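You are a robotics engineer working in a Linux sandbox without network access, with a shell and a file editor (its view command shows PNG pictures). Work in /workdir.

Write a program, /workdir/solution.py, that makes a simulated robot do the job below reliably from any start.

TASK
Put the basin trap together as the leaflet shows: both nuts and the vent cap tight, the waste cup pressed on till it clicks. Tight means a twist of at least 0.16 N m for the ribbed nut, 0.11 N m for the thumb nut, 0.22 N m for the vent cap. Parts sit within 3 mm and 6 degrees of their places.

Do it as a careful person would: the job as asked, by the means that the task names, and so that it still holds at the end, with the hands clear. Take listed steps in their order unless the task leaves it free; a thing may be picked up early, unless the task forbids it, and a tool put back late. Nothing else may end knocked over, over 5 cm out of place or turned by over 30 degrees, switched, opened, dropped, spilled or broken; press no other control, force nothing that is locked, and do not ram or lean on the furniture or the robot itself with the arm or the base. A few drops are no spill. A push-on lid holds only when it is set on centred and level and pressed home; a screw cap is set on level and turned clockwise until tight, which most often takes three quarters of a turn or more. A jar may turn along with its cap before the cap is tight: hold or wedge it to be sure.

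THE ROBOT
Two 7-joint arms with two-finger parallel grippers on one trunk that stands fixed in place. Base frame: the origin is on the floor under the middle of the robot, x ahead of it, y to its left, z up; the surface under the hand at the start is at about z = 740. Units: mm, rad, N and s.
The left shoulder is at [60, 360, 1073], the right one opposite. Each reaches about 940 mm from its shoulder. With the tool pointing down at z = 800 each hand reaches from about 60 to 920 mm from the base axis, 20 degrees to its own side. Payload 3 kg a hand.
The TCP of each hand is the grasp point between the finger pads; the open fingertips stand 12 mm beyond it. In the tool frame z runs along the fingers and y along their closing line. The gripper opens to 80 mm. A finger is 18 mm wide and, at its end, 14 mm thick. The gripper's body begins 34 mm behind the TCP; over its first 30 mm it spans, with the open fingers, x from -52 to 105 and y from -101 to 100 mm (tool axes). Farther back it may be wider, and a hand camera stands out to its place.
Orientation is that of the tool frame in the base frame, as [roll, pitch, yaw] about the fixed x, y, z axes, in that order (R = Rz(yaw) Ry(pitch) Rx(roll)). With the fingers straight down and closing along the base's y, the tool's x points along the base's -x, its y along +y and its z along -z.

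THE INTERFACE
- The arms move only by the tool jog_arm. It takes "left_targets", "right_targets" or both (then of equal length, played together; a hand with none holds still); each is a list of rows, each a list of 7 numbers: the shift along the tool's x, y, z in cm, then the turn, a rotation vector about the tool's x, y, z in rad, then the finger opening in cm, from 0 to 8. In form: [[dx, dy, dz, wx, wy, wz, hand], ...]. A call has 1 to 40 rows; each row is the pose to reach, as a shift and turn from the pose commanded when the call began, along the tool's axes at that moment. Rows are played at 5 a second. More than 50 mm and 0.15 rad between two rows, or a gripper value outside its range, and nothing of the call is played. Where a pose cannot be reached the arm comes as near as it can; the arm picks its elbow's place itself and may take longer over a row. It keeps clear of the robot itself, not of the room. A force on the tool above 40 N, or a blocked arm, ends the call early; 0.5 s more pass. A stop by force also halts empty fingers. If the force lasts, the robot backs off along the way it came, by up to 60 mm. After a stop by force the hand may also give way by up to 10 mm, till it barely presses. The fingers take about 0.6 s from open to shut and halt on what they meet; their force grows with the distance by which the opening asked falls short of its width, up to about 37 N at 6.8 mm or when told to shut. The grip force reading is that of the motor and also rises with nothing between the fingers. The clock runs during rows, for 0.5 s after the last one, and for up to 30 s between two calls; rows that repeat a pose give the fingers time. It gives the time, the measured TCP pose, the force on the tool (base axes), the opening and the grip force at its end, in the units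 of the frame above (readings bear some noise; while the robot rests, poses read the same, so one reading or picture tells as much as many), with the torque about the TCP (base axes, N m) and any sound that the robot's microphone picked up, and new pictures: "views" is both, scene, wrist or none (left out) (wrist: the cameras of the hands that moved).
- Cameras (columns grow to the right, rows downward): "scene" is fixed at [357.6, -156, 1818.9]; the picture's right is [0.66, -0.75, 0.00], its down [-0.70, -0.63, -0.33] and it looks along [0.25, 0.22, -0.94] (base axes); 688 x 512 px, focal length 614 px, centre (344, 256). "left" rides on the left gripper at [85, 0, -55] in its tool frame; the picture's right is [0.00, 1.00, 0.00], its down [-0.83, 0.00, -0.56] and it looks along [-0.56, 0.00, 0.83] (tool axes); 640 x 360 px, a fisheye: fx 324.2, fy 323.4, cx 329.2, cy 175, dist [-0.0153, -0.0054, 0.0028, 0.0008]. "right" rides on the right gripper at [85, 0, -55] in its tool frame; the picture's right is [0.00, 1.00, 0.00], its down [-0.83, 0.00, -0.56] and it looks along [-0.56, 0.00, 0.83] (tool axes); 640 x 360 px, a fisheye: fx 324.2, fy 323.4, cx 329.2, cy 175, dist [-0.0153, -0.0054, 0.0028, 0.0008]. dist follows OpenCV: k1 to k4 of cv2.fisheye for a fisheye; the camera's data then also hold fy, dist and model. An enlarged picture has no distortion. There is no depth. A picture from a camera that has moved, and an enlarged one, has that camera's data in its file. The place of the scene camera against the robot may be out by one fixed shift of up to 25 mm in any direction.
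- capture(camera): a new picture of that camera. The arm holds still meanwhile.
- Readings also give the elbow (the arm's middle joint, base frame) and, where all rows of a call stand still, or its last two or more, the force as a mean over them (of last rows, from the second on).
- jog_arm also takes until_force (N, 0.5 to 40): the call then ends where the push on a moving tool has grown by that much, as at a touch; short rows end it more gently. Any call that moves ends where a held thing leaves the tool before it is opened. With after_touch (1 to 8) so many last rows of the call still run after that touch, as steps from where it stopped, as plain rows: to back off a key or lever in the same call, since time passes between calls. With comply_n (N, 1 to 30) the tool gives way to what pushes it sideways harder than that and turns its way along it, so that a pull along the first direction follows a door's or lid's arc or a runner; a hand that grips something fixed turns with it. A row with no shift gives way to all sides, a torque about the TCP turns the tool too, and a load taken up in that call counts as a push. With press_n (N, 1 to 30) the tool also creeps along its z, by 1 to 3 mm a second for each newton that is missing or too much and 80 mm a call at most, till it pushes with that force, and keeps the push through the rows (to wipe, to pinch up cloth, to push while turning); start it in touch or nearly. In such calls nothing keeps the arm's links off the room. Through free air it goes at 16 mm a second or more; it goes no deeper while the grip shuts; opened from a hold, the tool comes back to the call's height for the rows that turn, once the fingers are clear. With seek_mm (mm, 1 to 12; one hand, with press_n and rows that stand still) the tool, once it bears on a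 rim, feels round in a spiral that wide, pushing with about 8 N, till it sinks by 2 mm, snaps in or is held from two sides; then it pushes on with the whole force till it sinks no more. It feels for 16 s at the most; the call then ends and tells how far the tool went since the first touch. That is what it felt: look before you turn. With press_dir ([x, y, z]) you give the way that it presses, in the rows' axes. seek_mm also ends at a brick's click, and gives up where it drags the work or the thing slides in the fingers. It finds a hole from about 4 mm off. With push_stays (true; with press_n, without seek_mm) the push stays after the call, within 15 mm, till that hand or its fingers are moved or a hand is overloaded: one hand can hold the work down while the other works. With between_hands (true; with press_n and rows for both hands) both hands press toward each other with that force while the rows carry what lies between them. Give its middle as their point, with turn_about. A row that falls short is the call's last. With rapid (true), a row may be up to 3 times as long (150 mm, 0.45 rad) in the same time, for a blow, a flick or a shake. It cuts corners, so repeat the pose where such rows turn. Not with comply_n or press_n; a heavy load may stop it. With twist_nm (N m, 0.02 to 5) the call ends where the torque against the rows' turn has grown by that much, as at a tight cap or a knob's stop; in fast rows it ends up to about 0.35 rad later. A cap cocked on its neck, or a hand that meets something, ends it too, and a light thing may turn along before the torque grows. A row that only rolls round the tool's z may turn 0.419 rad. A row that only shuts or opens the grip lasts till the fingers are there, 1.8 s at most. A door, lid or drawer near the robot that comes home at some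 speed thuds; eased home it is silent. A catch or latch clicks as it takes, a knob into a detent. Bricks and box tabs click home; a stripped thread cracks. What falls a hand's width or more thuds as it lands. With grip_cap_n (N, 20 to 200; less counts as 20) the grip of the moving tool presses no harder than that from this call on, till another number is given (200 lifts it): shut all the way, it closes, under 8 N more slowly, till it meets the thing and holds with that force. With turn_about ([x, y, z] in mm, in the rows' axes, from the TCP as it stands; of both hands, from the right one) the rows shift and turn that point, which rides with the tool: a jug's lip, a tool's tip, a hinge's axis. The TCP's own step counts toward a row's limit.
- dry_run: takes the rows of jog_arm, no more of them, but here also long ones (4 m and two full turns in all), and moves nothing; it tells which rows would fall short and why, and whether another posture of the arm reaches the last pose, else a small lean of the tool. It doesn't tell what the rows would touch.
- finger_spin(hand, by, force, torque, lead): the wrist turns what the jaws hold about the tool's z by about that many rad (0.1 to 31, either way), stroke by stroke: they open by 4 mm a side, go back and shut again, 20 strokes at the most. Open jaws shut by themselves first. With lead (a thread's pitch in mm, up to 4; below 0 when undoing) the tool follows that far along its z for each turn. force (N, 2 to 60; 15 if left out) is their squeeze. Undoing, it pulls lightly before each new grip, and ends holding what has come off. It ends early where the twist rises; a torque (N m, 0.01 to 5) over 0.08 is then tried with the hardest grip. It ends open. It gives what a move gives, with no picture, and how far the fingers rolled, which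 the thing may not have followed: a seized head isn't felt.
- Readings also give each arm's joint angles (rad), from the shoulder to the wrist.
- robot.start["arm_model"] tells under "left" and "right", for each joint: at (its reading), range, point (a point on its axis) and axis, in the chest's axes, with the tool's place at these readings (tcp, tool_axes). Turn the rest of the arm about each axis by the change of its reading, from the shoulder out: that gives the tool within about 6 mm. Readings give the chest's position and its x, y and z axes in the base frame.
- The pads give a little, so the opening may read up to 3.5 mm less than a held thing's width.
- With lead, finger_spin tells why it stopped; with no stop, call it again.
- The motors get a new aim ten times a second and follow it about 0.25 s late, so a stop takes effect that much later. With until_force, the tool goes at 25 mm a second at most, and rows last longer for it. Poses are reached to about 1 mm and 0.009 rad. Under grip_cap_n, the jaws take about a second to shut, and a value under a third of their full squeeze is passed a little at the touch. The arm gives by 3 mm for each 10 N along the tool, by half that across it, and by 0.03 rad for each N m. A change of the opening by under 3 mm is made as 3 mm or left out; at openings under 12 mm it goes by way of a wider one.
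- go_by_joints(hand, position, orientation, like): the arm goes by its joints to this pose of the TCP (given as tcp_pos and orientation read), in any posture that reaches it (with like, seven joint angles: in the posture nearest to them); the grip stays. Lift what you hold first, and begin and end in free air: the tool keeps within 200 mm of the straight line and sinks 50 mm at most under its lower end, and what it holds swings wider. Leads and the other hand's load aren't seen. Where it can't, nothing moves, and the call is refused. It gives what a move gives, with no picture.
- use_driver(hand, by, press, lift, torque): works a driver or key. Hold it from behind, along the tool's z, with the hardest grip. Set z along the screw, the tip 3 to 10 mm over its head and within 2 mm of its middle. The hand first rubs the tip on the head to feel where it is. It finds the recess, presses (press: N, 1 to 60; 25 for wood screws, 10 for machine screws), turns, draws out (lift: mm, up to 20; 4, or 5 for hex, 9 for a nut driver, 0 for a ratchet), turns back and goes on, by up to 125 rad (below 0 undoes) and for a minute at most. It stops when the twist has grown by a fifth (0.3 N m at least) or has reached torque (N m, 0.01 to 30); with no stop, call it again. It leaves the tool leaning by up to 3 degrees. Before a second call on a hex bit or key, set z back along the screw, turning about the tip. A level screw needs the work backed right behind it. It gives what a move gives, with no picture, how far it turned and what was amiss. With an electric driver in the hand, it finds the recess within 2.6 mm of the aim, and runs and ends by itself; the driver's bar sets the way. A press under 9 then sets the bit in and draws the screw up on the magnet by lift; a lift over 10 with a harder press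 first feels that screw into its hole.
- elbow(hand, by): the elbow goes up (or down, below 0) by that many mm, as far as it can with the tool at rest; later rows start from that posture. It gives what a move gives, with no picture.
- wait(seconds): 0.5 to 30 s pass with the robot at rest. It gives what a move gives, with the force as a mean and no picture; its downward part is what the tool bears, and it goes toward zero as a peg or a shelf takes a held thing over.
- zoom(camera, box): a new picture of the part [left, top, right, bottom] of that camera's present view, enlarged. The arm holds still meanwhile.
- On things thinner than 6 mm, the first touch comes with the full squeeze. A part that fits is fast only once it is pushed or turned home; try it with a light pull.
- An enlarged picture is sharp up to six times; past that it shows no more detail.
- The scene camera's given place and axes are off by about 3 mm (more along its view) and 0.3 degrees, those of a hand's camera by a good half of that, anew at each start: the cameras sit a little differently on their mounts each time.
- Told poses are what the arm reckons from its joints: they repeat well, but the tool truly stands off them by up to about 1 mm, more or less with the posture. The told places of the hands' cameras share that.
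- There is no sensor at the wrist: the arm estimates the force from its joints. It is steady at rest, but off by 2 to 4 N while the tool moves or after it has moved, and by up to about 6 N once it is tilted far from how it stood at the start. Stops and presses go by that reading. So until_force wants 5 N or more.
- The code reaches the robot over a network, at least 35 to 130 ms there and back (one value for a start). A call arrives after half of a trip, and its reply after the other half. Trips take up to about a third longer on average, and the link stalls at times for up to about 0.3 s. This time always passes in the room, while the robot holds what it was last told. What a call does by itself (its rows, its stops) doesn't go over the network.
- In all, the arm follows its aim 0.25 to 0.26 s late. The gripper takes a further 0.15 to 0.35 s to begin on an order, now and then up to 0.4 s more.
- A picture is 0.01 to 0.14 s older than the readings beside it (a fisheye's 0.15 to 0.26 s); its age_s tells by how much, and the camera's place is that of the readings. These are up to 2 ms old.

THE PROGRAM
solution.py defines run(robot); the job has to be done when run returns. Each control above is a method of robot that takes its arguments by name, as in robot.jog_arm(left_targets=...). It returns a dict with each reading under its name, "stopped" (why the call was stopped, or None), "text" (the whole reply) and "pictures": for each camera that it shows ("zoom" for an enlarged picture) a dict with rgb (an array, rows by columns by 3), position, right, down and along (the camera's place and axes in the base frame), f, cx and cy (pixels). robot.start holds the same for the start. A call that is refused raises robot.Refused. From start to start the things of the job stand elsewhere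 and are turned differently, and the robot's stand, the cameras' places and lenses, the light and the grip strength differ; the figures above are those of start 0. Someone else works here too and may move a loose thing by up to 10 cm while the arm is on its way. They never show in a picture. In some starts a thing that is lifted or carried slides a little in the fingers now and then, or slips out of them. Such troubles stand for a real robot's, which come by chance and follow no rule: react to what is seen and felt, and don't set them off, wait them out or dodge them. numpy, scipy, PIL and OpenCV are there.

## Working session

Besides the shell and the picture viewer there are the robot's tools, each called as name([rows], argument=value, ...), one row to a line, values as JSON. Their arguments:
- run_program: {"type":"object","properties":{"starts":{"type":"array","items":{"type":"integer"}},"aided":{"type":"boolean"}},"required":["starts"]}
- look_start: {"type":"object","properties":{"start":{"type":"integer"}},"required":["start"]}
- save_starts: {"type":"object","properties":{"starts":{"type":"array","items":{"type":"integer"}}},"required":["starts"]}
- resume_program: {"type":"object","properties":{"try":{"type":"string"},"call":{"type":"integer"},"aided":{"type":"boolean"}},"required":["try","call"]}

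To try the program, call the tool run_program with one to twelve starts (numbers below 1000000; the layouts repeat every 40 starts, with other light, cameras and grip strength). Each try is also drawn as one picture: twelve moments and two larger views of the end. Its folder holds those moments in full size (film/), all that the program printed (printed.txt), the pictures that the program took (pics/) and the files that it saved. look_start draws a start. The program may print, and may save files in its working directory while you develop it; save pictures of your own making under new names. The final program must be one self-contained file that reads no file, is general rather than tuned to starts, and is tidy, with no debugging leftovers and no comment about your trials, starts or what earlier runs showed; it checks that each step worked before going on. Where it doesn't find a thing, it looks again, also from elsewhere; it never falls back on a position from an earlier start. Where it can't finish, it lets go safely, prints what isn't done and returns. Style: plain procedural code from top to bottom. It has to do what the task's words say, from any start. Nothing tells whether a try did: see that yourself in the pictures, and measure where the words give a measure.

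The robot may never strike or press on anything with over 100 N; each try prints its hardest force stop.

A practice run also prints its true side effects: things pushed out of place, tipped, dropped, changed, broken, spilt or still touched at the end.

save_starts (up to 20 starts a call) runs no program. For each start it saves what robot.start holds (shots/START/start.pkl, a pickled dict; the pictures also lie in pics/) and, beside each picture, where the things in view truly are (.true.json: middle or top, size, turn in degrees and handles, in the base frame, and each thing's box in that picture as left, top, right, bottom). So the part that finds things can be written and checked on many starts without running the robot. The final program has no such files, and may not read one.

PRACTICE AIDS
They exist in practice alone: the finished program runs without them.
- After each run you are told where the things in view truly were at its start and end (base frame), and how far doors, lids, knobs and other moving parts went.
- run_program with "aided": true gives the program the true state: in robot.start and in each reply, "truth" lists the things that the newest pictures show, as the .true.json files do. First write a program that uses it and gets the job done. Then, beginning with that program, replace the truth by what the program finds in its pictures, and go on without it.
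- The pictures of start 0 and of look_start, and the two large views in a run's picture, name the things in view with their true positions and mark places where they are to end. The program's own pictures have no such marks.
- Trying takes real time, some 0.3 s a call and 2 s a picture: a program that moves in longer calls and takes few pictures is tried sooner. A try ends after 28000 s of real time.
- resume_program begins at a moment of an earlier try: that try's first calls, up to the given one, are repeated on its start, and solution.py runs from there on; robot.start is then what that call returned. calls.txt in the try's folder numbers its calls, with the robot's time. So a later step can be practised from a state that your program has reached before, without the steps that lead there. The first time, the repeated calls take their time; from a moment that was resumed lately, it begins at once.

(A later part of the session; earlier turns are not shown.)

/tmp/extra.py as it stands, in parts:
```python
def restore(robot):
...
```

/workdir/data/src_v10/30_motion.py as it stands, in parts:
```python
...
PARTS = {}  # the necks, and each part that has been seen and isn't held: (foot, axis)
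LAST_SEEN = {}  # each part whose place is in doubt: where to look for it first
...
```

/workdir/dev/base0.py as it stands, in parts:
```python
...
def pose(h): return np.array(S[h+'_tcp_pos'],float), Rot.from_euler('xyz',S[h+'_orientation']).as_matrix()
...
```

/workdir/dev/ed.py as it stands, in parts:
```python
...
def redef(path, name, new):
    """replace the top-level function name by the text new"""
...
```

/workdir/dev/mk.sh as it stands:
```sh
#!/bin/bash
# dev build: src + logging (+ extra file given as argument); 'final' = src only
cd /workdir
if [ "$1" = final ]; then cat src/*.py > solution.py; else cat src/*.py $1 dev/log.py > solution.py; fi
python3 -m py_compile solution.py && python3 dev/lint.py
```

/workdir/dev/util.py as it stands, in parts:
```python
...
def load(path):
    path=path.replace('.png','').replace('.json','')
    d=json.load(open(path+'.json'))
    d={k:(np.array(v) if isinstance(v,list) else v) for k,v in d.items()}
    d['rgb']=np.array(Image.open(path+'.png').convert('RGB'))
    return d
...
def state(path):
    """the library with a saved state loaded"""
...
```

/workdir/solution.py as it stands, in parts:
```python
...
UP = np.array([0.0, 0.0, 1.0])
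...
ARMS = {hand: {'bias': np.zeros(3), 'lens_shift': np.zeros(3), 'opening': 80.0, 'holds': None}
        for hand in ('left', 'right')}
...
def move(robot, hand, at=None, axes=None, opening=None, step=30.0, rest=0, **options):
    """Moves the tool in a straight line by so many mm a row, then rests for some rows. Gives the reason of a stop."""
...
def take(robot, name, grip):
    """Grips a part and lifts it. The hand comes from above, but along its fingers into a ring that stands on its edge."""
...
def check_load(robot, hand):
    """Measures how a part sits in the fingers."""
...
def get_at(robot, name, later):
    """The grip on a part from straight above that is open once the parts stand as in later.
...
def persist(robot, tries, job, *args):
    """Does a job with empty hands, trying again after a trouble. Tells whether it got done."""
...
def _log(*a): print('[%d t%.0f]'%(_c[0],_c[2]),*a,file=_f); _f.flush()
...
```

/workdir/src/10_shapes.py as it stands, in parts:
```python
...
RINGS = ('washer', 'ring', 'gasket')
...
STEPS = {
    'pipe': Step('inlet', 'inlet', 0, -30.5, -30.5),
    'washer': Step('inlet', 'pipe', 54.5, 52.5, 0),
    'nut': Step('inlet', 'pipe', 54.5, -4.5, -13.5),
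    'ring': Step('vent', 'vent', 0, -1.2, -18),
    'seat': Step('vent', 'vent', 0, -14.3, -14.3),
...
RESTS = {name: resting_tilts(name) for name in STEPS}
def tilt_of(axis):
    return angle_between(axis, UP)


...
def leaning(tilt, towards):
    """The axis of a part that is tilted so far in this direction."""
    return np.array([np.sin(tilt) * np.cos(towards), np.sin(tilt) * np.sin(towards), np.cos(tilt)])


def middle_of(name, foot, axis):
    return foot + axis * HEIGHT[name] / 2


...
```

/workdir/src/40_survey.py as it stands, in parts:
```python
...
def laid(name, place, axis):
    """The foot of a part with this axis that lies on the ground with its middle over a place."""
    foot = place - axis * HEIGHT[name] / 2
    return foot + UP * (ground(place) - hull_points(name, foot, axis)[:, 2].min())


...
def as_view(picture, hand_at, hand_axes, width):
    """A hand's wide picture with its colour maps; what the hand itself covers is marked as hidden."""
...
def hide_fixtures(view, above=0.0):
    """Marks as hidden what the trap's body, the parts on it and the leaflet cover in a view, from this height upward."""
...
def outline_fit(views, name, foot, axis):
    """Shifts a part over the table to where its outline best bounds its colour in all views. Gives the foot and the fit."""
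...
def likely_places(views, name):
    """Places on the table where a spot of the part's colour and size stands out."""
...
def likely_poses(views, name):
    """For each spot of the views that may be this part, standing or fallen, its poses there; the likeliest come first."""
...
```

```bash
cd /workdir; cat > dev/t_near.py <<'E'
import sys; sys.path.insert(0,'dev')
import util,numpy as np,pickle,cv2,glob
run,st,name,first=sys.argv[1],sys.argv[2],sys.argv[3],int(sys.argv[4]); true=np.array(eval(sys.argv[5]),float)
L=util.state('%s/state_%s.pkl'%(run,st)); globals().update(L)
def views_of(run,ks):
    V=[]
    for k in ks:
        p,at,axes,w=pickle.load(open('runs/%s/view_%03d.pkl'%(run,k),'rb')); p['rgb']=cv2.imdecode(p['rgb'],1)
        V.append(as_view(p,at,axes,w))
    for v in V: hide_fixtures(v)
    return V
def lp(views,name):
    axes = [leaning(tilt, towards) for tilt in (0, 0.5, 1, 1.35) for towards in (np.radians(np.arange(0, 360, 30)) if np.sin(tilt) > 0.1 else [0])]
    spots=[]
    for place in likely_places(views, name):
        poses=[]
        for axis in axes:
            foot, fit = outline_fit(views, name, laid(name, place, axis), axis)
            foot, fit = outline_fit(views, name, foot, axis) if fit > 0.2 else (foot, fit)
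            poses.append((foot,axis,fit))
        spots.append(sorted(poses,key=lambda p:-p[2]))
    return sorted(spots,key=lambda p:-p[0][2])
k=first
for n in (3,8,3,8):
    V=views_of(run,range(k,k+n)); k+=n
    print('views',k-n,n)
    for poses in lp(V,name)[:5]:
        f,a,q=poses[0]; m=middle_of(name,f,a)
        near=min(((np.linalg.norm((m-middle_of(o,*PARTS[o]))[:2]),o) for o in STEPS if o in PARTS and o!=name))
        print('   ',m.round(),'tilt %.0f fit %.2f'%(np.degrees(tilt_of(a)),q),'near %s %.0f'%near[::-1],'off true %.0f'%np.linalg.norm((m-true)[:2]))
E
(python3 dev/t_near.py 073_start732 74 gasket 9 "[455,-76,743]" > /tmp/a1 2>&1 &
python3 dev/t_near.py 073_start736 75 ring 9 "[398,-5,756]" > /tmp/a2 2>&1 &
python3 dev/t_near.py 073_start738 92 gasket 9 "[679,-206,766]" > /tmp/a3 2>&1 &
wait); cat /tmp/a1 /tmp/a2 /tmp/a3; nproc
```

```text
Traceback (most recent call last):
  File "/workdir/dev/t_near.py", line 25, in <module>
    V=views_of(run,range(k,k+n)); k+=n
  File "/workdir/dev/t_near.py", line 8, in views_of
    p,at,axes,w=pickle.load(open('runs/%s/view_%03d.pkl'%(run,k),'rb')); p['rgb']=cv2.imdecode(p['rgb'],1)
                            ~~~~^^^^^^^^^^^^^^^^^^^^^^^^^^^^^^^^^^^^^^
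FileNotFoundError: [Errno 2] No such file or directory: 'runs/<function run at 0x7fd2f5b36de0>/view_009.pkl'
Traceback (most recent call last):
  File "/workdir/dev/t_near.py", line 25, in <module>
    V=views_of(run,range(k,k+n)); k+=n
  File "/workdir/dev/t_near.py", line 8, in views_of
    p,at,axes,w=pickle.load(open('runs/%s/view_%03d.pkl'%(run,k),'rb')); p['rgb']=cv2.imdecode(p['rgb'],1)
                            ~~~~^^^^^^^^^^^^^^^^^^^^^^^^^^^^^^^^^^^^^^
FileNotFoundError: [Errno 2] No such file or directory: 'runs/<function run at 0x7fbf1b256de0>/view_009.pkl'
Traceback (most recent call last):
  File "/workdir/dev/t_near.py", line 25, in <module>
    V=views_of(run,range(k,k+n)); k+=n
  File "/workdir/dev/t_near.py", line 8, in views_of
    p,at,axes,w=pickle.load(open('runs/%s/view_%03d.pkl'%(run,k),'rb')); p['rgb']=cv2.imdecode(p['rgb'],1)
                            ~~~~^^^^^^^^^^^^^^^^^^^^^^^^^^^^^^^^^^^^^^
FileNotFoundError: [Errno 2] No such file or directory: 'runs/<function run at 0x7f5918f02de0>/view_009.pkl'
2
```

```bash
cd /workdir; sed -i 's/^run,st,name,first=/RUN,st,name,first=/; s/%(run,st))/%(RUN,st))/; s/V=views_of(run,range/V=views_of(RUN,range/' dev/t_near.py
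(python3 dev/t_near.py 073_start732 74 gasket 9 "[455,-76,743]" > /tmp/a1 2>&1 &
python3 dev/t_near.py 073_start736 75 ring 9 "[398,-5,756]" > /tmp/a2 2>&1 &
python3 dev/t_near.py 073_start738 92 gasket 9 "[679,-206,766]" > /tmp/a3 2>&1 &
wait); cat /tmp/a1 /tmp/a2 /tmp/a3
```

```text
views 9 3
    [454. -76. 743.] tilt 0 fit 0.49 near seat 6 off true 1
    [473. 169. 765.] tilt 57 fit 0.26 near cup 21 off true 246
    [488. 159. 765.] tilt 57 fit 0.23 near cup 18 off true 237
    [569. 642. 756.] tilt 29 fit 0.22 near nut 286 off true 727
    [469. 118. 765.] tilt 57 fit 0.20 near cup 30 off true 195
views 12 8
    [455. -75. 743.] tilt 0 fit 0.39 near seat 7 off true 1
    [1041.  655.  765.] tilt 57 fit 0.27 near nut 359 off true 937
    [473. 140. 765.] tilt 57 fit 0.26 near cup 8 off true 217
    [1028.  649.  765.] tilt 57 fit 0.25 near nut 345 off true 924
    [956. 652. 765.] tilt 57 fit 0.22 near nut 295 off true 884
views 20 3
    [454. -76. 743.] tilt 0 fit 0.48 near seat 6 off true 1
    [473. 171. 765.] tilt 57 fit 0.26 near cup 23 off true 248
    [485. 152. 765.] tilt 57 fit 0.24 near cup 12 off true 230
    [470. 118. 765.] tilt 57 fit 0.20 near cup 30 off true 195
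    [575. 644. 756.] tilt 29 fit 0.19 near nut 284 off true 730
views 23 8
    [456. -75. 743.] tilt 0 fit 0.39 near seat 8 off true 1
    [831. 671. 756.] tilt 29 fit 0.28 near nut 251 off true 836
    [955. 646. 765.] tilt 57 fit 0.24 near nut 290 off true 878
    [471. 140. 768.] tilt 77 fit 0.22 near cup 9 off true 217
    [764. 668. 768.] tilt 77 fit 0.22 near nut 238 off true 806
views 9 3
    [400.  -4. 753.] tilt 29 fit 0.54 near seat 1 off true 2
    [411.   5. 763.] tilt 77 fit 0.32 near seat 16 off true 16
    [407.   7. 763.] tilt 77 fit 0.31 near seat 14 off true 15
    [411. -13. 763.] tilt 77 fit 0.29 near seat 14 off true 15
    [380. -15. 763.] tilt 77 fit 0.19 near seat 21 off true 21
views 12 8
    [400.  -4. 753.] tilt 29 fit 0.44 near seat 1 off true 2
views 20 3
    [400.  -4. 753.] tilt 29 fit 0.54 near seat 1 off true 2
    [411.   5. 763.] tilt 77 fit 0.33 near seat 16 off true 16
    [416.  -7. 763.] tilt 77 fit 0.27 near seat 17 off true 18
    [381. -16. 763.] tilt 77 fit 0.19 near seat 21 off true 20
    [380.   4. 763.] tilt 77 fit 0.18 near seat 21 off true 20
views 23 8
    [400.  -2. 753.] tilt 29 fit 0.42 near seat 3 off true 4
views 9 3
    [ 680. -205.  768.] tilt 77 fit 0.42 near cap 19 off true 1
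    [931. 228. 756.] tilt 29 fit 0.33 near cup 16 off true 502
    [932. 227. 756.] tilt 29 fit 0.32 near cup 16 off true 501
    [960. 271. 756.] tilt 29 fit 0.23 near cup 36 off true 554
    [566.  -4. 765.] tilt 57 fit 0.19 near nut 10 off true 231
views 12 8
    [ 681. -206.  768.] tilt 77 fit 0.38 near cap 18 off true 2
    [1169.  751.  765.] tilt 57 fit 0.33 near strainer 491 off true 1075
    [942. 235. 765.] tilt 57 fit 0.23 near cup 5 off true 513
    [1080.  747.  765.] tilt 57 fit 0.22 near strainer 430 off true 1034
    [864. 750. 765.] tilt 57 fit 0.22 near strainer 351 off true 974
views 20 3
    [ 680. -205.  768.] tilt 77 fit 0.44 near cap 19 off true 1
    [929. 227. 756.] tilt 29 fit 0.32 near cup 18 off true 500
    [933. 226. 756.] tilt 29 fit 0.32 near cup 16 off true 501
    [961. 269. 756.] tilt 29 fit 0.22 near cup 35 off true 552
    [959. 274. 756.] tilt 29 fit 0.21 near cup 38 off true 556
views 23 8
    [ 681. -206.  768.] tilt 77 fit 0.40 near cap 18 off true 2
    [939. 764. 756.] tilt 29 fit 0.25 near strainer 381 off true 1004
    [871. 764. 756.] tilt 29 fit 0.23 near strainer 366 off true 989
    [939. 237. 765.] tilt 57 fit 0.22 near cup 4 off true 514
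    [703. 767. 768.] tilt 77 fit 0.21 near strainer 385 off true 973
```

```bash
cd /workdir; sed -n 175,225p runs/073_start739/log.txt | cut -c1-230; cat src/30_motion.py | sed -n 1,187p
```

```text
[232 t656] DROPPED ring on cup [517.92 250.02 761.95] tilt 66
[232 t656] == search ring
[239 t670]   -> pipe[471, 357, 740]0.91 washer[692, 321, 757]0.87 nut[584, 419, 740]0.77 seat[496, 135, 740]0.83 float[470, -183, 740]0.90 cap[572, -123, 740]0.79 cup[548, 271, 740]0.83 strainer[688, 485, 757]0.86 cover[516, -17, 
[241 t676]   FIT 103 examine ring [519.08 247.37 760.78] d(tool) [-1.  -1.8  1.7] tilt [ -3.  -53.2] up 68 share 0.97 sup 71 col 0.90  true [516.0, 247.0, 762.0] tilt 68
[241 t676]   FIT 104 examine ring [519.07 247.38 760.79] d(tool) [ 0.  -3.2 -1.8] tilt [ -3.  -53.2] up 68 share 0.97 sup 71 col 0.90  true [516.0, 247.0, 762.0] tilt 68
[241 t676]   FIT 105 examine ring [525.51 249.41 757.47] d(tool) [-1.5 -0.2  5. ] tilt [-5.  56.3] up 81 share 0.43 sup -32 col 0.39  true [516.0, 247.0, 762.0] tilt 68
[241 t676]   FIT 106 examine ring [531.15 247.74 736.66] d(tool) [-4.2 -1.2  3.3] tilt [-0.  -0.3] up 0 share 0.26 sup -86 col 0.33  true [516.0, 247.0, 762.0] tilt 68
[241 t676]   FIT 107 examine ring [530.05 244.71 737.71] d(tool) [-6.2 -3.8  2.3] tilt [ -6.  -27.9] up 30 share 0.32 sup -74 col 0.37  true [516.0, 247.0, 762.0] tilt 68
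[241 t676]   FIT 108 examine ring [515.26 244.73 762.65] d(tool) [-1.4 -1.6  1. ] tilt [ 3.  53.2] up 112 share 0.98 sup 71 col 0.88  true [516.0, 247.0, 762.0] tilt 68
[241 t676]   FIT 109 examine ring [515.26 244.73 762.64] d(tool) [-0.4 -3.7 -1. ] tilt [ 3.  53.2] up 112 share 0.98 sup 71 col 0.88  true [516.0, 247.0, 762.0] tilt 68
[241 t676]   FIT 110 examine ring [529.35 252.34 759.63] d(tool) [-0.9 -0.2  4. ] tilt [  4.9 -56.3] up 99 share 0.44 sup -30 col 0.40  true [516.0, 247.0, 762.0] tilt 68
[241 t676]   FIT 111 examine ring [515.26 244.73 762.64] d(tool) [ 0. -0.  0.] tilt [ 3.  53.2] up 112 share 0.97 sup 71 col 0.88  true [516.0, 247.0, 762.0] tilt 68
[241 t676]   FIT 112 examine ring [522.1  239.64 749.46] d(tool) [-8.9 -1.4 12.4] tilt [-16.5 -54.8] up 87 share 0.57 sup -18 col 0.57  true [516.0, 247.0, 762.0] tilt 68
[241 t676]   -> (array([519.08, 247.38, 761.05]), array([-0.76, -0.53,  0.37]))
[244 t689]   FIT 113 aim_at ring [518.74 247.29 760.46] d(tool) [-0.5 -0.4  0.1] tilt [-13.1  -7.6] up 68 share 0.96 sup 51 col 0.90  true [516.0, 247.0, 762.0] tilt 68
[245 t691] take<fetch  l [514.7 223.1 802.6] w 21.1 F [ 3.2 -1.6 -1.1]  
[246 t692] take<fetch  l [514.5 223.  784.9] w 21.1 F [ 0.8 -3.8 -2.5] {'until_force': 6} 
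[247 t694] take<fetch  l [527.8 232.5 773.2] w 21.1 F [ 0.4 -2.8 -0.7] {'until_force': 5} 
[248 t695] take<fetch  l [524.5 230.2 776.3] w 21.1 F [ 1.1 -2.1 -1.5]  
[249 t697] take<fetch  l [524.9 230.  776.3] w 5.7 F [ 2.9 -1.2 -2.3]  
[250 t698] take<fetch  l [524.8 229.8 801.5] w 5.7 F [ 1.  -3.7 -2.4]  
[251 t700] fetch<persist  l [524.4 229.3 831.5] w 5.7 F [ 0.3 -1.7 -3. ]  
[252 t700]   FIT 114 check_load ring [518.9  246.13 815.72] d(tool) [ 0.   0.6 -0.1] tilt [-13.  -7.] up 67 share 0.98 sup 43 col 0.91  true [517.0, 246.0, 818.0] tilt 67
[252 t700] RESULT ring True calls 20 [517.0, 246.0, 818.0] 67
[255 t709] put_down<clear_away  l [497.9 -91.8 753.8] w 5.7 F [0.8 2.5 0. ] {'until_force': 6} ['stopped in row 7 (left hand): the force on the tool passed its limit at 40 N (the readings are from after the stop); the commanded po
[256 t712] loosen<let_go  l [497.9 -91.8 753.8] w 9.4 F [ 1.2  2.3 -1.2]  
[257 t713] loosen<let_go  l [498.  -91.7 753.9] w 9.4 F [ 1.7 -0.3 -0.9] {'until_force': 6} ['TOUCH']
[258 t715] let_go<put_down  l [498.  -91.7 753.8] w 17.4 F [ 1.5 -0.4 -1.1]  
[259 t716] let_go<put_down  l [497.8 -92.3 778.6] w 17.4 F [ 2.4  0.8 -2. ]  
[262 t723]   FIT 115 aim_at washer [690.4  318.71 756.43] d(tool) [-0.7 -4.1  0.6] tilt [-0.1  0. ] up 0 share 0.99 sup 72 col 0.90  true [690.0, 320.0, 761.0] tilt 0
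[263 t725] take<fetch  l [703.4 330.5 783.2] w 14.3 F [ 0.9  1.8 -1.2]  
[264 t727] take<fetch  l [703.7 330.6 769.2] w 14.3 F [ 1.8 -0.2 -1.1] {'until_force': 5} ['TOUCH']
[265 t728] take<fetch  l [703.8 330.6 770.9] w 14.3 F [-0.6  0.2 -2.3]  
[266 t730] take<fetch  l [702.9 330.5 771. ] w 5.2 F [ 1.9 -0.2 -0.4]  
[267 t731] take<fetch  l [703.3 331.5 795.7] w 5.2 F [ 1.2  0.4 -1. ]  
[268 t733] fetch<persist  l [703.3 331.5 825.7] w 5.2 F [ 0.7 -0.1 -3.7]  
[269 t733]   FIT 116 check_load washer [690.74 318.71 810.82] d(tool) [-1.2 -1.   0.7] tilt [ 0.3 -0. ] up 0 share 0.99 sup 41 col 0.94  true [690.0, 320.0, 816.0] tilt 0
[269 t733] no prop no place
[271 t743] put_down<clear_away  l [493.  452.6 753.8] w 5.2 F [ 1.2  0.1 -1.2] {'until_force': 6} ['TOUCH']
[272 t746] loosen<let_go  l [493.1 452.6 753.8] w 9.1 F [ 2.5  0.5 -2.8]  
[273 t747] loosen<let_go  l [492.9 452.4 752.1] w 9.1 F [ 1.4  0.1 -1.3] {'until_force': 6} ['TOUCH']
[274 t749] let_go<put_down  l [493.4 452.8 753.9] w 17.9 F [ 1.6 -1.7 -0.4]  
[275 t750] let_go<put_down  l [493.  452.9 779.1] w 17.9 F [ 2.2  2.3 -1.2]  
[276 t751] park<persist  l [493.8 453.4 806.9] w 17.9 F [ 1.3  0.4 -1.4]  
[277 t755] park<persist  l [ 350.8  429.8 1123.3] w 17.9 F [ 1.9  1.1 -3. ]  
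[277 t755] END mounted 0 real 624 s cpu 163 s
# ---------------------------------------------------------------- moving and looking

ARMS = {hand: {'bias': np.zeros(3), 'lens_shift': np.zeros(3), 'opening': 80.0, 'holds': None}
        for hand in ('left', 'right')}
FIXTURES = {}  # trap, board and leaflet: (middle of the foot, yaw)
PARTS = {}  # the necks, and each part that has been seen and isn't held: (foot, axis)
LAST_SEEN = {}  # each part whose place is in doubt: where to look for it first
MOUNTED = []
PUSHED = []
CLICKS = []
MISSED = []  # the place and the closing line of each grip that has failed


class Trouble(Exception):
    """A step did not go as it should."""


def note(reply):
    """Keeps the readings of a reply."""
    for hand, arm in ARMS.items():
        if hand + '_tcp_pos' in reply:
            at = reply[hand + '_tcp_pos'] + arm['bias']
            if np.linalg.norm(at - arm.get('at', 0)) > 0.3:
                arm['aim'] = at
            arm['at'] = at
            arm['axes'] = Rotation.from_euler('xyz', reply[hand + '_orientation']).as_matrix()
            arm['width'] = reply[hand + '_width']
            arm['force'] = np.array(reply[hand + '_ft_force'], float)
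            arm['joints'] = np.array(reply[hand + '_joint angles'], float)
    if 'snap' in str(reply.get('heard')) or 'click' in str(reply.get('heard')):
        CLICKS.append(reply['heard'])
    return reply


def read_start(robot):
    note(robot.start)
    for hand, arm in ARMS.items():
        lens = {key: value for key, value in robot.start['pictures'][hand].items() if key != 'rgb'}
        for key in ('right', 'down', 'along'):
            lens[key] = lens[key] @ arm['axes']
        lens['position'] = (lens['position'] - arm['at']) @ arm['axes']
        model = {key: np.array(value, float) for key, value in robot.start['arm_model'][hand].items()}
        for key in ('point', 'axis', 'tcp', 'tool_axes'):
            model[key] = model[key] @ robot.start['chest axes']
        for key in ('point', 'tcp'):
            model[key] += robot.start['chest position']
        arm.update(model=model, shoulder=model['point'][0], lens=lens)


def tool_axes(yaw, lean=0.0):
    """Fingers down. At yaw 0 the camera is on the robot's side; a lean above 0 swings the fingertips away from it."""
    return turn(UP * yaw) @ np.diag([-1.0, 1.0, -1.0]) @ turn([0, -lean, 0])


def bearing(hand, at):
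    """The direction in which points lie from the hand's shoulder."""
    offset = at - ARMS[hand]['shoulder']
    return np.arctan2(offset[..., 1], offset[..., 0])


def easy_yaw(hand, at):
    """The yaw of a tool over this point that has the wrist in the middle of its range."""
    model = ARMS[hand]['model']
    return bearing(hand, at) - model['axis'][6] @ model['tool_axes'][2] * model['range'][6].mean()


def heading(hand, at, axes):
    """The tool's yaw, counted so that it runs on without a jump over the whole range of the wrist."""
    middle = easy_yaw(hand, at)
    return middle + (np.arctan2(-axes[..., 0, 1], axes[..., 1, 1]) - middle + np.pi) % (2 * np.pi) - np.pi


def poses_between(hand, start, end, step):
    """Tool poses along a straight line, so many mm apart at most. The wrist turns the way that is open to it."""
    yaw = heading(hand, *end) - heading(hand, *start)
    tip = Rotation.from_matrix(start[1].T @ turn(-UP * yaw) @ end[1]).as_rotvec()
    count = int(max(np.linalg.norm(end[0] - start[0]) / step, (abs(yaw) + np.linalg.norm(tip)) / 0.14)) + 1
    return [(start[0] + (end[0] - start[0]) * s, turn(UP * yaw * s) @ start[1] @ turn(tip * s))
            for s in np.arange(1, count + 1) / count]


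def follow(robot, hand, poses, **options):
    """Takes the tool through these poses, one a row. Gives the reason if it was stopped on the way.

    Rows count from the pose last commanded (the aim), round which the measured one scatters."""
    arm = ARMS[hand]
    while poses:
        turned = np.cumsum([np.linalg.norm(a[1] - b[1]) for a, b in zip([(0, arm['axes'])] + poses, poses)])
        count = min(np.searchsorted(turned, 4.0), 40)
        batch, poses = poses[:count], poses[count:]
        rows = [[*map(float, (at - arm['aim']) @ arm['axes'] / 10),
                 *map(float, Rotation.from_matrix(arm['axes'].T @ axes).as_rotvec()), arm['opening'] / 10]
                for at, axes in batch]
        reply = note(robot.jog_arm(**{hand + '_targets': rows}, **{key: value for key, value in options.items() if value}))
        if arm['holds'] and ('left the tool' in (reply['stopped'] or '') or arm['width'] < 0.4 * arm['holds']['width']):
            raise lost(hand)
        miss = arm['at'] - batch[-1][0]
        if reply['stopped'] or ('out of reach' in reply['text'] and np.linalg.norm(miss) > 4):
            return reply['stopped'] or 'out of reach'
        if np.linalg.norm(miss) < 2.5:
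            arm['aim'] = batch[-1][0] + 0.35 * miss


def lost(hand):
    """Notes that a part has slipped out of a hand, and gives the trouble to raise."""
    arm = ARMS[hand]
    name, arm['holds'] = arm['holds']['name'], None
    LAST_SEEN[name] = arm['at']
    return Trouble(f'the {TITLE[name]} slipped out of the fingers')


def move(robot, hand, at=None, axes=None, opening=None, step=30.0, rest=0, **options):
    """Moves the tool in a straight line by so many mm a row, then rests for some rows. Gives the reason of a stop."""
    arm = ARMS[hand]
    goal = arm['at'] if at is None else at, arm['axes'] if axes is None else axes
    if opening is not None:
        arm['opening'] = float(np.clip(opening, 0, 80))
    return follow(robot, hand, poses_between(hand, (arm['at'], arm['axes']), goal, step) + [goal] * rest, **options)


def load_pose(hand):
    """The foot and the axis of the part that a hand holds."""
    arm = ARMS[hand]
    return arm['at'] + arm['axes'] @ arm['holds']['foot'], arm['axes'] @ arm['holds']['axis']


def hand_camera(hand):
    """The data of a hand's camera where it is now."""
    arm = ARMS[hand]
    camera = dict(arm['lens'], position=arm['at'] + arm['axes'] @ (arm['lens']['position'] + arm['lens_shift']))
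    for key in ('right', 'down', 'along'):
        camera[key] = arm['axes'] @ camera[key]
    return camera


def box_corners(x, y, z):
    return np.array([(a, b, c) for a in x for b in y for c in z], float)


def finger_mask(picture, at, axes, width):
    """What a hand's own fingers cover in its picture."""
    mask, gap = np.zeros(picture['rgb'].shape[:2], np.uint8), width / 2
    pad = box_corners((-10.5, 10.5), (gap - 1.5, gap + 16), (-12, 12.5))
    shank = np.vstack([box_corners((-11, 11), (gap + 5, gap + 17), [-10]),
                       box_corners((-12, 12), (gap + 14, gap + 29), [-36])])
    for side in (-1, 1):
        for corners in (pad, shank):
            paint_hull(mask, picture, at + (corners * [1, side, 1]) @ axes.T)
    return mask


def close_up(robot, hand, points, margin):
    """An enlarged picture of these points with so many mm round them; what stands before them is marked as hidden."""
    arm, camera = ARMS[hand], hand_camera(hand)
    pixels = project(camera, points)
    border = margin * camera['f'] / np.linalg.norm(points.mean(0) - camera['position'])
    low, high = np.maximum(pixels.min(0) - border, 0), np.minimum(pixels.max(0) + border, [640, 360])
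    if (high - low).min() < 12:
        raise Trouble('the place is out of view')
    picture = dict(robot.zoom(camera=hand, box=[int(v) for v in (*low, *high)])['pictures']['zoom'])
    picture['position'] = picture['position'] + arm['axes'] @ arm['lens_shift'] + arm['bias']
    picture['hidden'] = finger_mask(picture, arm['at'], arm['axes'], arm['width'])
    if points[:, 2].min() < TABLE + 40 and not arm['holds']:
        hide_fixtures(picture, points[:, 2].max() - TABLE)
        middle, eye = points.mean(0)[:2], picture['position'][:2]
        for name, (foot, axis) in PARTS.items():
            place = middle_of(name, foot, axis)[:2]
            if np.linalg.norm(place - middle) > 15 and np.linalg.norm(place - eye) < np.linalg.norm(middle - eye):
                paint_hull(picture['hidden'], picture, hull_points(name, foot, axis))
    return picture


def stack_under(name, foot):
    """The neck and the mounted parts that share this part's place, each with the height of its foot over this one's."""
    return [(other, PARTS[other][0][2] - foot[2]) for other in ('inlet', 'vent', *MOUNTED)
            if other != name and np.linalg.norm((PARTS[other][0] - foot)[:2]) < 10]


def measure(robot, hand, name, foot, axis=UP, sideways=3.0, above=-12, **search):
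    """The fit of a part or a neck to an enlarged picture."""
    holds = ARMS[hand]['holds']
    picture = close_up(robot, hand, hull_points(name, foot, axis, above), sideways + 3)
    if holds and holds['name'] != name:
        paint_hull(picture['hidden'], picture, hull_points(holds['name'], *load_pose(hand)))
    return fit_part(picture, name, foot, axis, sideways, above=above, stack=stack_under(name, foot), **search)
```

```bash
cd /workdir; cat dev/ed.py; cat dev/rs.sh; python3 - <<'E'
import sys; sys.path.insert(0,'dev')
from ed import *
redef('40','likely_poses','''def likely_poses(views, name):
    """For each spot of the views that may be this part, standing or fallen, its poses there; the likeliest come first.

    Only a ring can share its spot with another part."""
    axes = [leaning(tilt, towards) for tilt in ((0, 0.5, 1, 1.35) if name in RINGS else set(RESTS[name]))
            for towards in (np.radians(np.arange(0, 360, 30)) if np.sin(tilt) > 0.1 else [0])]
    others = [middle_of(other, *PARTS[other]) for other in STEPS if other in PARTS and other not in LAST_SEEN]
    spots = []
    for place in likely_places(views, name):
        if name in RINGS or all(np.linalg.norm((place - other)[:2]) > 19 for other in others):
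            poses = []
            for axis in axes:
                foot, fit = outline_fit(views, name, laid(name, place, axis), axis)
                foot, fit = outline_fit(views, name, foot, axis) if fit > 0.2 else (foot, fit)
                shared = any(np.linalg.norm((middle_of(name, foot, axis) - other)[:2]) < 19 for other in others)
                poses.append((foot, axis, fit - shared * (0.1 if name in RINGS else 1)))
            spots.append(sorted(poses, key=lambda pose: -pose[2]))
    return sorted((poses for poses in spots if poses[0][2] > 0.25), key=lambda poses: -poses[0][2])
''')
E
tail -25 src/40_survey.py
```

```text
def sub(path, old, new):
    import glob
    path=glob.glob('/workdir/src/%s*'%path)[0] if len(path)==2 else path
    s=open(path).read()
    assert s.count(old)==1, (path, s.count(old), old)
    open(path,'w').write(s.replace(old,new))
def redef(path, name, new):
    """replace the top-level function name by the text new"""
    import glob, re
    path=glob.glob('/workdir/src/%s*'%path)[0]
    s=open(path).read()
    m=re.search(r'^def %s\(.*?(?=^\S|\Z)'%name, s[s.index('def %s('%name):].replace('def %s('%name,'def %s('%name,1), re.S|re.M)
    a=s.index('def %s('%name); rest=s[a+4:]; e=re.search(r'^\S',rest[rest.index('\n'):],re.M)
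    b=a+4+rest.index('\n')+e.start() if e else len(s)
    open(path,'w').write(s[:a]+(new.strip('\n')+'\n\n\n' if new.strip() else '')+s[b:])
#!/bin/bash
# dev/rs.sh TRY CALL [TRY CALL ...] < extra : dev build with those states inlined; extra defines run() and calls restore(robot)
cd /workdir
python3 - "$@" > /tmp/extra.py <<'PY'
import sys,base64,zlib
a=sys.argv[1:]
b=[(int(c),base64.b64encode(zlib.compress(open('/workdir/runs/%s/state_%s.pkl'%(t,c),'rb').read())).decode()) for t,c in zip(a[::2],a[1::2])]
print('''
def restore(robot):
    import pickle,base64,zlib
    all_=[(c,pickle.loads(zlib.decompress(base64.b64decode(b)))) for c,b in %r]
    c,s=min(all_,key=lambda cs:sum(np.linalg.norm(cs[1]['ARMS'][h]['at']-robot.start[h+'_tcp_pos']) for h in ARMS if h+'_tcp_pos' in robot.start))
    for h in ARMS: ARMS[h].update(s['ARMS'][h])
    FIXTURES.update(s['FIXTURES']); PARTS.update(s['PARTS']); LAST_SEEN.update(s['LAST_SEEN']); MOUNTED.extend(s['MOUNTED'])
    BARE[:]=np.unpackbits(s['BARE'])[:BARE.size].reshape(BARE.shape)>0
    [ARMS[h].setdefault('aim',ARMS[h]['at']) for h in ARMS]; note(robot.start); _c[0]=c
'''%b)
PY
cat >> /tmp/extra.py
dev/mk.sh /tmp/extra.py
    chosen = {names[key[0]]: found[key] for key in zip(*linear_sum_assignment(-fits ** 2)) if key in found}
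    return {name: (foot, axis, fit) for name, (foot, axis, fit) in chosen.items()
            if all(np.linalg.norm(foot - other) > 19 or fit >= other_fit for other, _, other_fit in chosen.values())}


def likely_poses(views, name):
    """For each spot of the views that may be this part, standing or fallen, its poses there; the likeliest come first.

    Only a ring can share its spot with another part."""
    axes = [leaning(tilt, towards) for tilt in ((0, 0.5, 1, 1.35) if name in RINGS else set(RESTS[name]))
            for towards in (np.radians(np.arange(0, 360, 30)) if np.sin(tilt) > 0.1 else [0])]
    others = [middle_of(other, *PARTS[other]) for other in STEPS if other in PARTS and other not in LAST_SEEN]
    spots = []
    for place in likely_places(views, name):
        if name in RINGS or all(np.linalg.norm((place - other)[:2]) > 19 for other in others):
            poses = []
            for axis in axes:
                foot, fit = outline_fit(views, name, laid(name, place, axis), axis)
                foot, fit = outline_fit(views, name, foot, axis) if fit > 0.2 else (foot, fit)
                shared = any(np.linalg.norm((middle_of(name, foot, axis) - other)[:2]) < 19 for other in others)
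                poses.append((foot, axis, fit - shared * (0.1 if name in RINGS else 1)))
            spots.append(sorted(poses, key=lambda pose: -pose[2]))
    return sorted((poses for poses in spots if poses[0][2] > 0.25), key=lambda poses: -poses[0][2])
```

```bash
cd /workdir; dev/rs.sh 073_start732 74 073_start736 75 073_start738 92 <<'E'
def fetch(robot,name):
    grip=get_at(robot,name,{}); take(robot,name,grip); hand=grip.hand; arm=ARMS[hand]
    move(robot,hand,arm['at']+UP*30,rest=3); check_load(robot,hand)
def run(robot):
    restore(robot)
    name=next(n for n in RINGS if n in LAST_SEEN)
    n=_c[0]; ok=persist(robot,6,fetch,name); t=_T.get(name,(0,{}))
    _log('RESULT',name,ok,'calls',_c[0]-n,t[1].get('centre'),t[1].get('tilt'))
    persist(robot,2,park,'left')
E
```

```text
unused: []
longest line 15295
```

resume_program(try="073_start732", call=74, aided=true)

```text
start 732: the program ran to its end; ended at 260 s after 35 calls; force stops 0; side effects: none; picture: runs/074_start732/film.png
truly, at the start (base frame, mm): inlet pipe middle [521.0, -25.0, 782.0], turned 121.0 degrees; blue washer middle [654.0, 140.0, 761.0], turned -86.0 degrees; red ring middle [637.0, 379.0, 759.0], turned -86.0 degrees; valve seat middle [449.0, -80.0, 752.0], turned -162.0 degrees; valve float middle [729.0, -264.0, 756.0], turned -144.0 degrees; black gasket middle [648.0, 217.0, 760.0], turned -86.0 degrees; strainer middle [642.0, 302.0, 762.0], turned -86.0 degrees; drain cover middle [581.0, -211.0, 751.0], turned 99.0 degrees; ribbed nut middle [759.0, 428.0, 753.0], turned 140.0 degrees; vent cap middle [524.0, -392.0, 761.0], turned 99.0 degrees; waste cup middle [473.0, 147.0, 774.0], turned 28.0 degrees; thumb nut middle [731.0, -117.0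, 746.0], turned 66.0 degrees; ribbed board middle [646.0, 257.0, 748.0], turned -86.0 degrees
truly, at the end (base frame, mm): inlet pipe middle [521.0, -25.0, 782.0], turned 121.0 degrees; blue washer middle [653.0, 140.0, 761.0], turned -86.0 degrees; red ring middle [480.0, 52.0, 742.0], turned -91.0 degrees; valve seat middle [482.0, -160.0, 752.0], turned -172.0 degrees; valve float middle [729.0, -264.0, 756.0], turned -144.0 degrees; black gasket middle [480.0, -250.0, 743.0], turned 163.0 degrees; strainer middle [642.0, 302.0, 762.0], turned -86.0 degrees; drain cover middle [581.0, -211.0, 751.0], turned 99.0 degrees; ribbed nut middle [759.0, 428.0, 753.0], turned 140.0 degrees; vent cap middle [524.0, -392.0, 761.0], turned 99.0 degrees; waste cup middle [473.0, 147.0, 774.0], turned 28.0 degrees; thumb nut middle [731.0, -117.0, 746.0], turned 66.0 degrees
```

resume_program(try="073_start736", call=75, aided=true)

```text
start 736: the program ran to its end; ended at 363 s after 65 calls; force stops 0; side effects: none; picture: runs/075_start736/film.png
truly, at the start (base frame, mm): inlet pipe middle [453.0, 185.0, 782.0], turned 116.0 degrees; blue washer middle [693.0, 236.0, 761.0], turned -70.0 degrees; red ring middle [609.0, 461.0, 759.0], turned -70.0 degrees; valve seat middle [398.0, -8.0, 752.0], turned 66.0 degrees; valve float middle [681.0, 121.0, 756.0], turned -127.0 degrees; black gasket middle [666.0, 309.0, 760.0], turned -70.0 degrees; strainer middle [636.0, 389.0, 762.0], turned -70.0 degrees; drain cover middle [694.0, -82.0, 751.0], turned 46.0 degrees; ribbed nut middle [646.0, 575.0, 753.0], turned 126.0 degrees; vent cap middle [415.0, -231.0, 761.0], turned -137.0 degrees; waste cup middle [474.0, 59.0, 774.0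], turned -175.0 degrees; thumb nut middle [474.0, 282.0, 746.0], turned -155.0 degrees; ribbed board middle [652.0, 347.0, 748.0], turned -70.0 degrees
truly, at the end (base frame, mm): inlet pipe middle [453.0, 185.0, 782.0], turned 116.0 degrees; blue washer middle [693.0, 236.0, 761.0], turned -70.0 degrees; red ring middle [420.0, -99.0, 742.0], turned -134.0 degrees; valve seat middle [481.0, -40.0, 752.0], turned -2.0 degrees; valve float middle [681.0, 121.0, 756.0], turned -127.0 degrees; black gasket middle [570.0, 261.0, 743.0], turned -76.0 degrees; strainer middle [636.0, 389.0, 762.0], turned -70.0 degrees; drain cover middle [694.0, -82.0, 751.0], turned 46.0 degrees; ribbed nut middle [646.0, 575.0, 753.0], turned 126.0 degrees; vent cap middle [415.0, -231.0, 761.0], turned -137.0 degrees; waste cup middle [474.0, 59.0, 774.0], turned -175.0 degrees
Trouble: the red ring is not where it should be.
```

resume_program(try="073_start738", call=92, aided=true)

```text
start 738: the program ran to its end; ended at 721 s after 116 calls; force stops 0; side effects: none; picture: runs/076_start738/film.png
truly, at the start (base frame, mm): inlet pipe middle [671.0, 218.0, 782.0], turned 87.0 degrees; blue washer middle [799.0, 238.0, 761.0], turned -97.0 degrees; red ring middle [830.0, 476.0, 759.0], turned -97.0 degrees; valve seat middle [780.0, -330.0, 752.0], turned -177.0 degrees; valve float middle [814.0, -140.0, 756.0], turned 96.0 degrees; black gasket middle [809.0, 316.0, 760.0], turned -97.0 degrees; strainer middle [820.0, 400.0, 762.0], turned -97.0 degrees; drain cover middle [676.0, -15.0, 751.0], turned -148.0 degrees; ribbed nut middle [554.0, -3.0, 753.0], turned 164.0 degrees; vent cap middle [697.0, -207.0, 761.0], turned -58.0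 degrees; waste cup middle [937.0, 240.0, 774.0], turned 176.0 degrees; thumb nut middle [621.0, 221.0, 746.0], turned 55.0 degrees; ribbed board middle [814.0, 355.0, 748.0], turned -97.0 degrees
truly, at the end (base frame, mm): inlet pipe middle [671.0, 218.0, 782.0], turned 87.0 degrees; blue washer middle [629.0, 112.0, 744.0], turned 174.0 degrees; red ring middle [659.0, 351.0, 742.0], turned 165.0 degrees; valve seat middle [780.0, -330.0, 752.0], turned -177.0 degrees; valve float middle [814.0, -140.0, 756.0], turned 96.0 degrees; black gasket middle [641.0, -143.0, 767.0], turned -46.0 degrees; strainer middle [820.0, 400.0, 762.0], turned -97.0 degrees; drain cover middle [660.0, 20.0, 751.0], turned -148.0 degrees; ribbed nut middle [554.0, -3.0, 753.0], turned 164.0 degrees; vent cap middle [630.0, -160.0, 761.0], turned -178.0 degrees; waste cup middle [937.0, 240.0, 774.0], turned 176.0 degrees; thumb nut middle [621.0, 221.0, 746.0], turned 55.0 degrees
Trouble: the black gasket is not where it should be.
Trouble: the black gasket is not where it should be.
Trouble: no hand gets at the black gasket.
Trouble: no hand gets at the black gasket.
Trouble: no hand gets at the black gasket.
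Trouble: no hand gets at the black gasket.
```

```bash
cd /workdir; grep -v "FIT.*examine" runs/076_start738/log.txt | cut -c1-200 | head -90
```

```text
[92 t0] == search gasket
[96 t244] raise_elbow<park elbow l [ 350.5  430.  1123.6] w 16.3 F [-0.3 -1.8  0.7] {'by': 200} ['left hand out of reach, approached as far as the arm can: row 1']
[102 t254]   -> pipe[673, 222, 740]0.77 washer[630, 114, 740]0.89 nut[555, -1, 740]0.53 seat[781, -330, 740]0.86 float[816, -138, 740]0.94 cap[706, -203, 740]0.77 thumb[623, 223, 740]0.64 cover[677, -
[104 t261]   -> (array([ 681.62, -205.83,  765.85]), array([-0.92, -0.07,  0.39]))
[104 t261] == bring gasket
[104 t261]   -> False
[104 t261] == bring cap
[106 t294] raise_elbow<travel elbow r [ 698.8 -205.1  810.7] w 60.0 F [-1.5  1.7 -0.9] {'by': 200} ['right hand out of reach, approached as far as the arm can: row 1']
[107 t294]   FIT 11 aim_at cap [ 704.22 -204.51  740.51] d(tool) [ 5.2 -0.2 -0.5] tilt [-0.   0.1] up 0 share 0.90 sup 38 col 0.88  true [704.0, -205.0, 761.0] tilt 0
[108 t296] take<bring  r [ 704.  -204.1  798.9] w 60.0 F [-0.8 -0.2 -0.6]  
[109 t298] take<bring  r [ 703.9 -204.3  775. ] w 60.0 F [-0.6  0.  -0.9] {'until_force': 8} 
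[110 t300] take<bring  r [ 703.8 -205.   774.1] w 45.8 F [ 0.2  0.  -0.6]  
[111 t302] take<bring  r [ 703.6 -205.1  799.1] w 45.8 F [ 0.  -0.5 -0.8]  
[114 t310] put_down<bring  r [630.5 -99.5 774.1] w 45.8 F [0.2 0.4 0.1] {'until_force': 6} ['TOUCH']
[115 t312] let_go<put_down  r [629.5 -99.4 773.9] w 58.7 F [0.7 0.9 0.5]  
[116 t314] let_go<put_down  r [ 629.9 -100.   810.5] w 58.7 F [ 1.   0.2 -1.2]  
[116 t314]   -> True
[119 t322] raise_elbow<park elbow r [ 352.  -429.6 1124.2] w 58.7 F [1.6 0.7 0.8] {'by': 200} ['right hand out of reach, approached as far as the arm can: row 1']
[121 t331] raise_elbow<travel elbow l [ 664.8 -187.3  824.4] w 23.2 F [ 1.   0.2 -0.4] {'by': 200} ['left hand out of reach, approached as far as the arm can: row 1']
[122 t331]   FIT 12 aim_at gasket [ 683.51 -213.19  766.32] d(tool) [-5.2 -5.5  0.8] tilt [5.2 4.1] up 54 share 0.24 sup -98 col 0.01  true [638.0, -82.0, 767.0] tilt 76
[122 t331] == search gasket
[125 t342] raise_elbow<park elbow l [ 350.2  429.6 1123.2] w 23.2 F [-0.3 -0.7  1. ] {'by': 200} ['left hand out of reach, approached as far as the arm can: row 1']
[131 t353]   -> pipe[673, 222, 740]0.78 washer[630, 114, 740]0.89 nut[556, -1, 740]0.54 seat[781, -330, 740]0.84 float[816, -138, 740]0.93 cap[630, -99, 740]0.79 thumb[623, 223, 740]0.63 cover[677, -1
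[134 t368]   -> (array([637.74, -84.76, 767.32]), array([0.42, 0.87, 0.25]))
[134 t368] == bring gasket
[134 t368]   -> False
[134 t368] == bring cap
[138 t408]   FIT 23 aim_at cap [628.94 -99.9  740.37] d(tool) [ 0.9  1.9 -0.4] tilt [-0.1 -0.1] up 0 share 0.85 sup 33 col 0.90  true [629.0, -100.0, 761.0] tilt 0
[139 t410] take<bring  r [ 629.6 -100.5  799.8] w 60.7 F [-1.3  1.1 -0.3]  
[140 t412] take<bring  r [ 629.7 -100.   774.1] w 60.7 F [-0.1 -0.1  0.6] {'until_force': 8} 
[141 t414] take<bring  r [629.3 -99.6 774. ] w 45.8 F [-1.1  0.5 -0.4]  
[142 t415] take<bring  r [ 629.3 -100.8  799.6] w 45.8 F [ 0.5 -0.5 -0.9]  
[145 t421] put_down<bring  r [ 630.6 -160.1  774.1] w 45.8 F [-0.7  0.8  0.2] {'until_force': 6} ['TOUCH']
[146 t424] let_go<put_down  r [ 630.6 -160.1  774.1] w 58.9 F [-0.7  0.9  0.5]  
[147 t426] let_go<put_down  r [ 630.3 -160.   810.7] w 58.9 F [-0.4  0.6  0. ]  
[147 t426]   -> True
[147 t426] == bring gasket
[151 t468]   FIT 24 aim_at gasket [636.18 -92.85 772.23] d(tool) [-9.4 -1.7  1.3] tilt [19.6 33.2] up 72 share 0.31 sup -71 col 0.32  true [641.0, -143.0, 767.0] tilt 76
[151 t468] !! TROUBLE in bring the black gasket is not where it should be
[151 t468] == search gasket
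[159 t488]   -> pipe[672, 220, 740]0.84 washer[631, 113, 740]0.91 nut[555, -1, 740]0.61 ring[662, 352, 740]0.64 seat[782, -329, 740]0.81 float[816, -138, 740]0.91 cap[631, -160, 740]0.77 strainer[822,
[162 t505]   -> (array([ 640.41, -145.83,  767.21]), array([0.51, 0.82, 0.25]))
[162 t505] == bring gasket
[162 t505]   -> False
[162 t505] == bring cap
[162 t505]   -> False
[162 t505] == bring cover
[166 t550]   FIT 35 aim_at cover [676.22 -14.85 739.44] d(tool) [2.  0.  0.6] tilt [ 0.1 -0.2] up 0 share 0.98 sup 43 col 0.78  true [676.0, -15.0, 751.0] tilt 0
[167 t552] take<bring  r [676.  -15.6 778.1] w 67.9 F [ 0.8  0.9 -0.6]  
[168 t554] take<bring  r [676.4 -14.9 756.8] w 67.9 F [-0.6 -0.6  0.3] {'until_force': 8} 
[169 t556] take<bring  r [676.4 -14.9 756.8] w 52.2 F [-0.5 -0.6  0.4]  
[170 t557] take<bring  r [676.2 -15.  781.9] w 52.2 F [-0.3  0.8 -1.4]  
[172 t562] put_down<bring  r [660.5  20.4 756.8] w 52.2 F [0.6 0.3 0.6] {'until_force': 6} ['TOUCH']
[173 t564] let_go<put_down  r [660.5  20.5 756.8] w 65.1 F [0.6 0.3 0.7]  
[174 t565] let_go<put_down  r [660.5  20.  790.4] w 65.1 F [ 1.3  0.6 -0.7]  
[174 t565]   -> True
[174 t565] == bring gasket
[174 t565]   -> False
[174 t565] == bring cap
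[174 t565]   -> False
[174 t565] == search gasket
[181 t595]   -> pipe[673, 222, 740]0.83 washer[631, 115, 740]0.88 nut[555, -1, 740]0.58 seat[781, -328, 740]0.84 float[816, -137, 740]0.91 cap[631, -160, 740]0.79 strainer[825, 405, 757]0.80 thumb[624
[184 t607] raise_elbow<travel elbow r [ 642.5 -141.2  841.8] w 80.0 F [ 0.6  0.  -0.3] {'by': 200} ['right hand out of reach, approached as far as the arm can: row 1']
[185 t607]   -> (array([ 639.65, -145.03,  767.22]), array([0.52, 0.82, 0.25]))
[185 t607] == bring gasket
[185 t607]   -> False
[185 t607] == bring cap
[185 t607]   -> False
[185 t607] == search gasket
[193 t646]   -> pipe[672, 219, 740]0.84 washer[630, 113, 740]0.89 nut[555, -1, 740]0.59 ring[661, 349, 740]0.45 seat[781, -328, 740]0.84 float[816, -139, 740]0.91 cap[631, -160, 740]0.79 strainer[822,
[196 t662]   -> (array([ 640.6 , -145.9 ,  767.22]), array([0.51, 0.82, 0.25]))
[196 t662] == bring gasket
[196 t662]   -> False
[196 t662] == bring cap
[196 t662]   -> False
[196 t662] == search gasket
[204 t708]   -> pipe[673, 222, 740]0.83 washer[631, 113, 740]0.90 nut[555, -1, 740]0.58 seat[781, -330, 740]0.87 float[816, -137, 740]0.90 cap[631, -160, 740]0.78 strainer[822, 403, 757]0.81 thumb[624
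[207 t721] raise_elbow<travel elbow r [ 642.6 -141.8  841.5] w 80.0 F [0.1 0.2 0.9] {'by': 200} ['right hand out of reach, approached as far as the arm can: row 1']
[208 t721]   -> (array([ 639.52, -144.94,  767.22]), array([0.52, 0.82, 0.25]))
[208 t721] == bring gasket
[208 t721]   -> False
[208 t721] == bring cap
[208 t721]   -> False
[208 t721] RESULT gasket False calls 116 [641.0, -143.0, 767.0] 76
[208 t721] END mounted 0 real 468 s cpu 241 s
```

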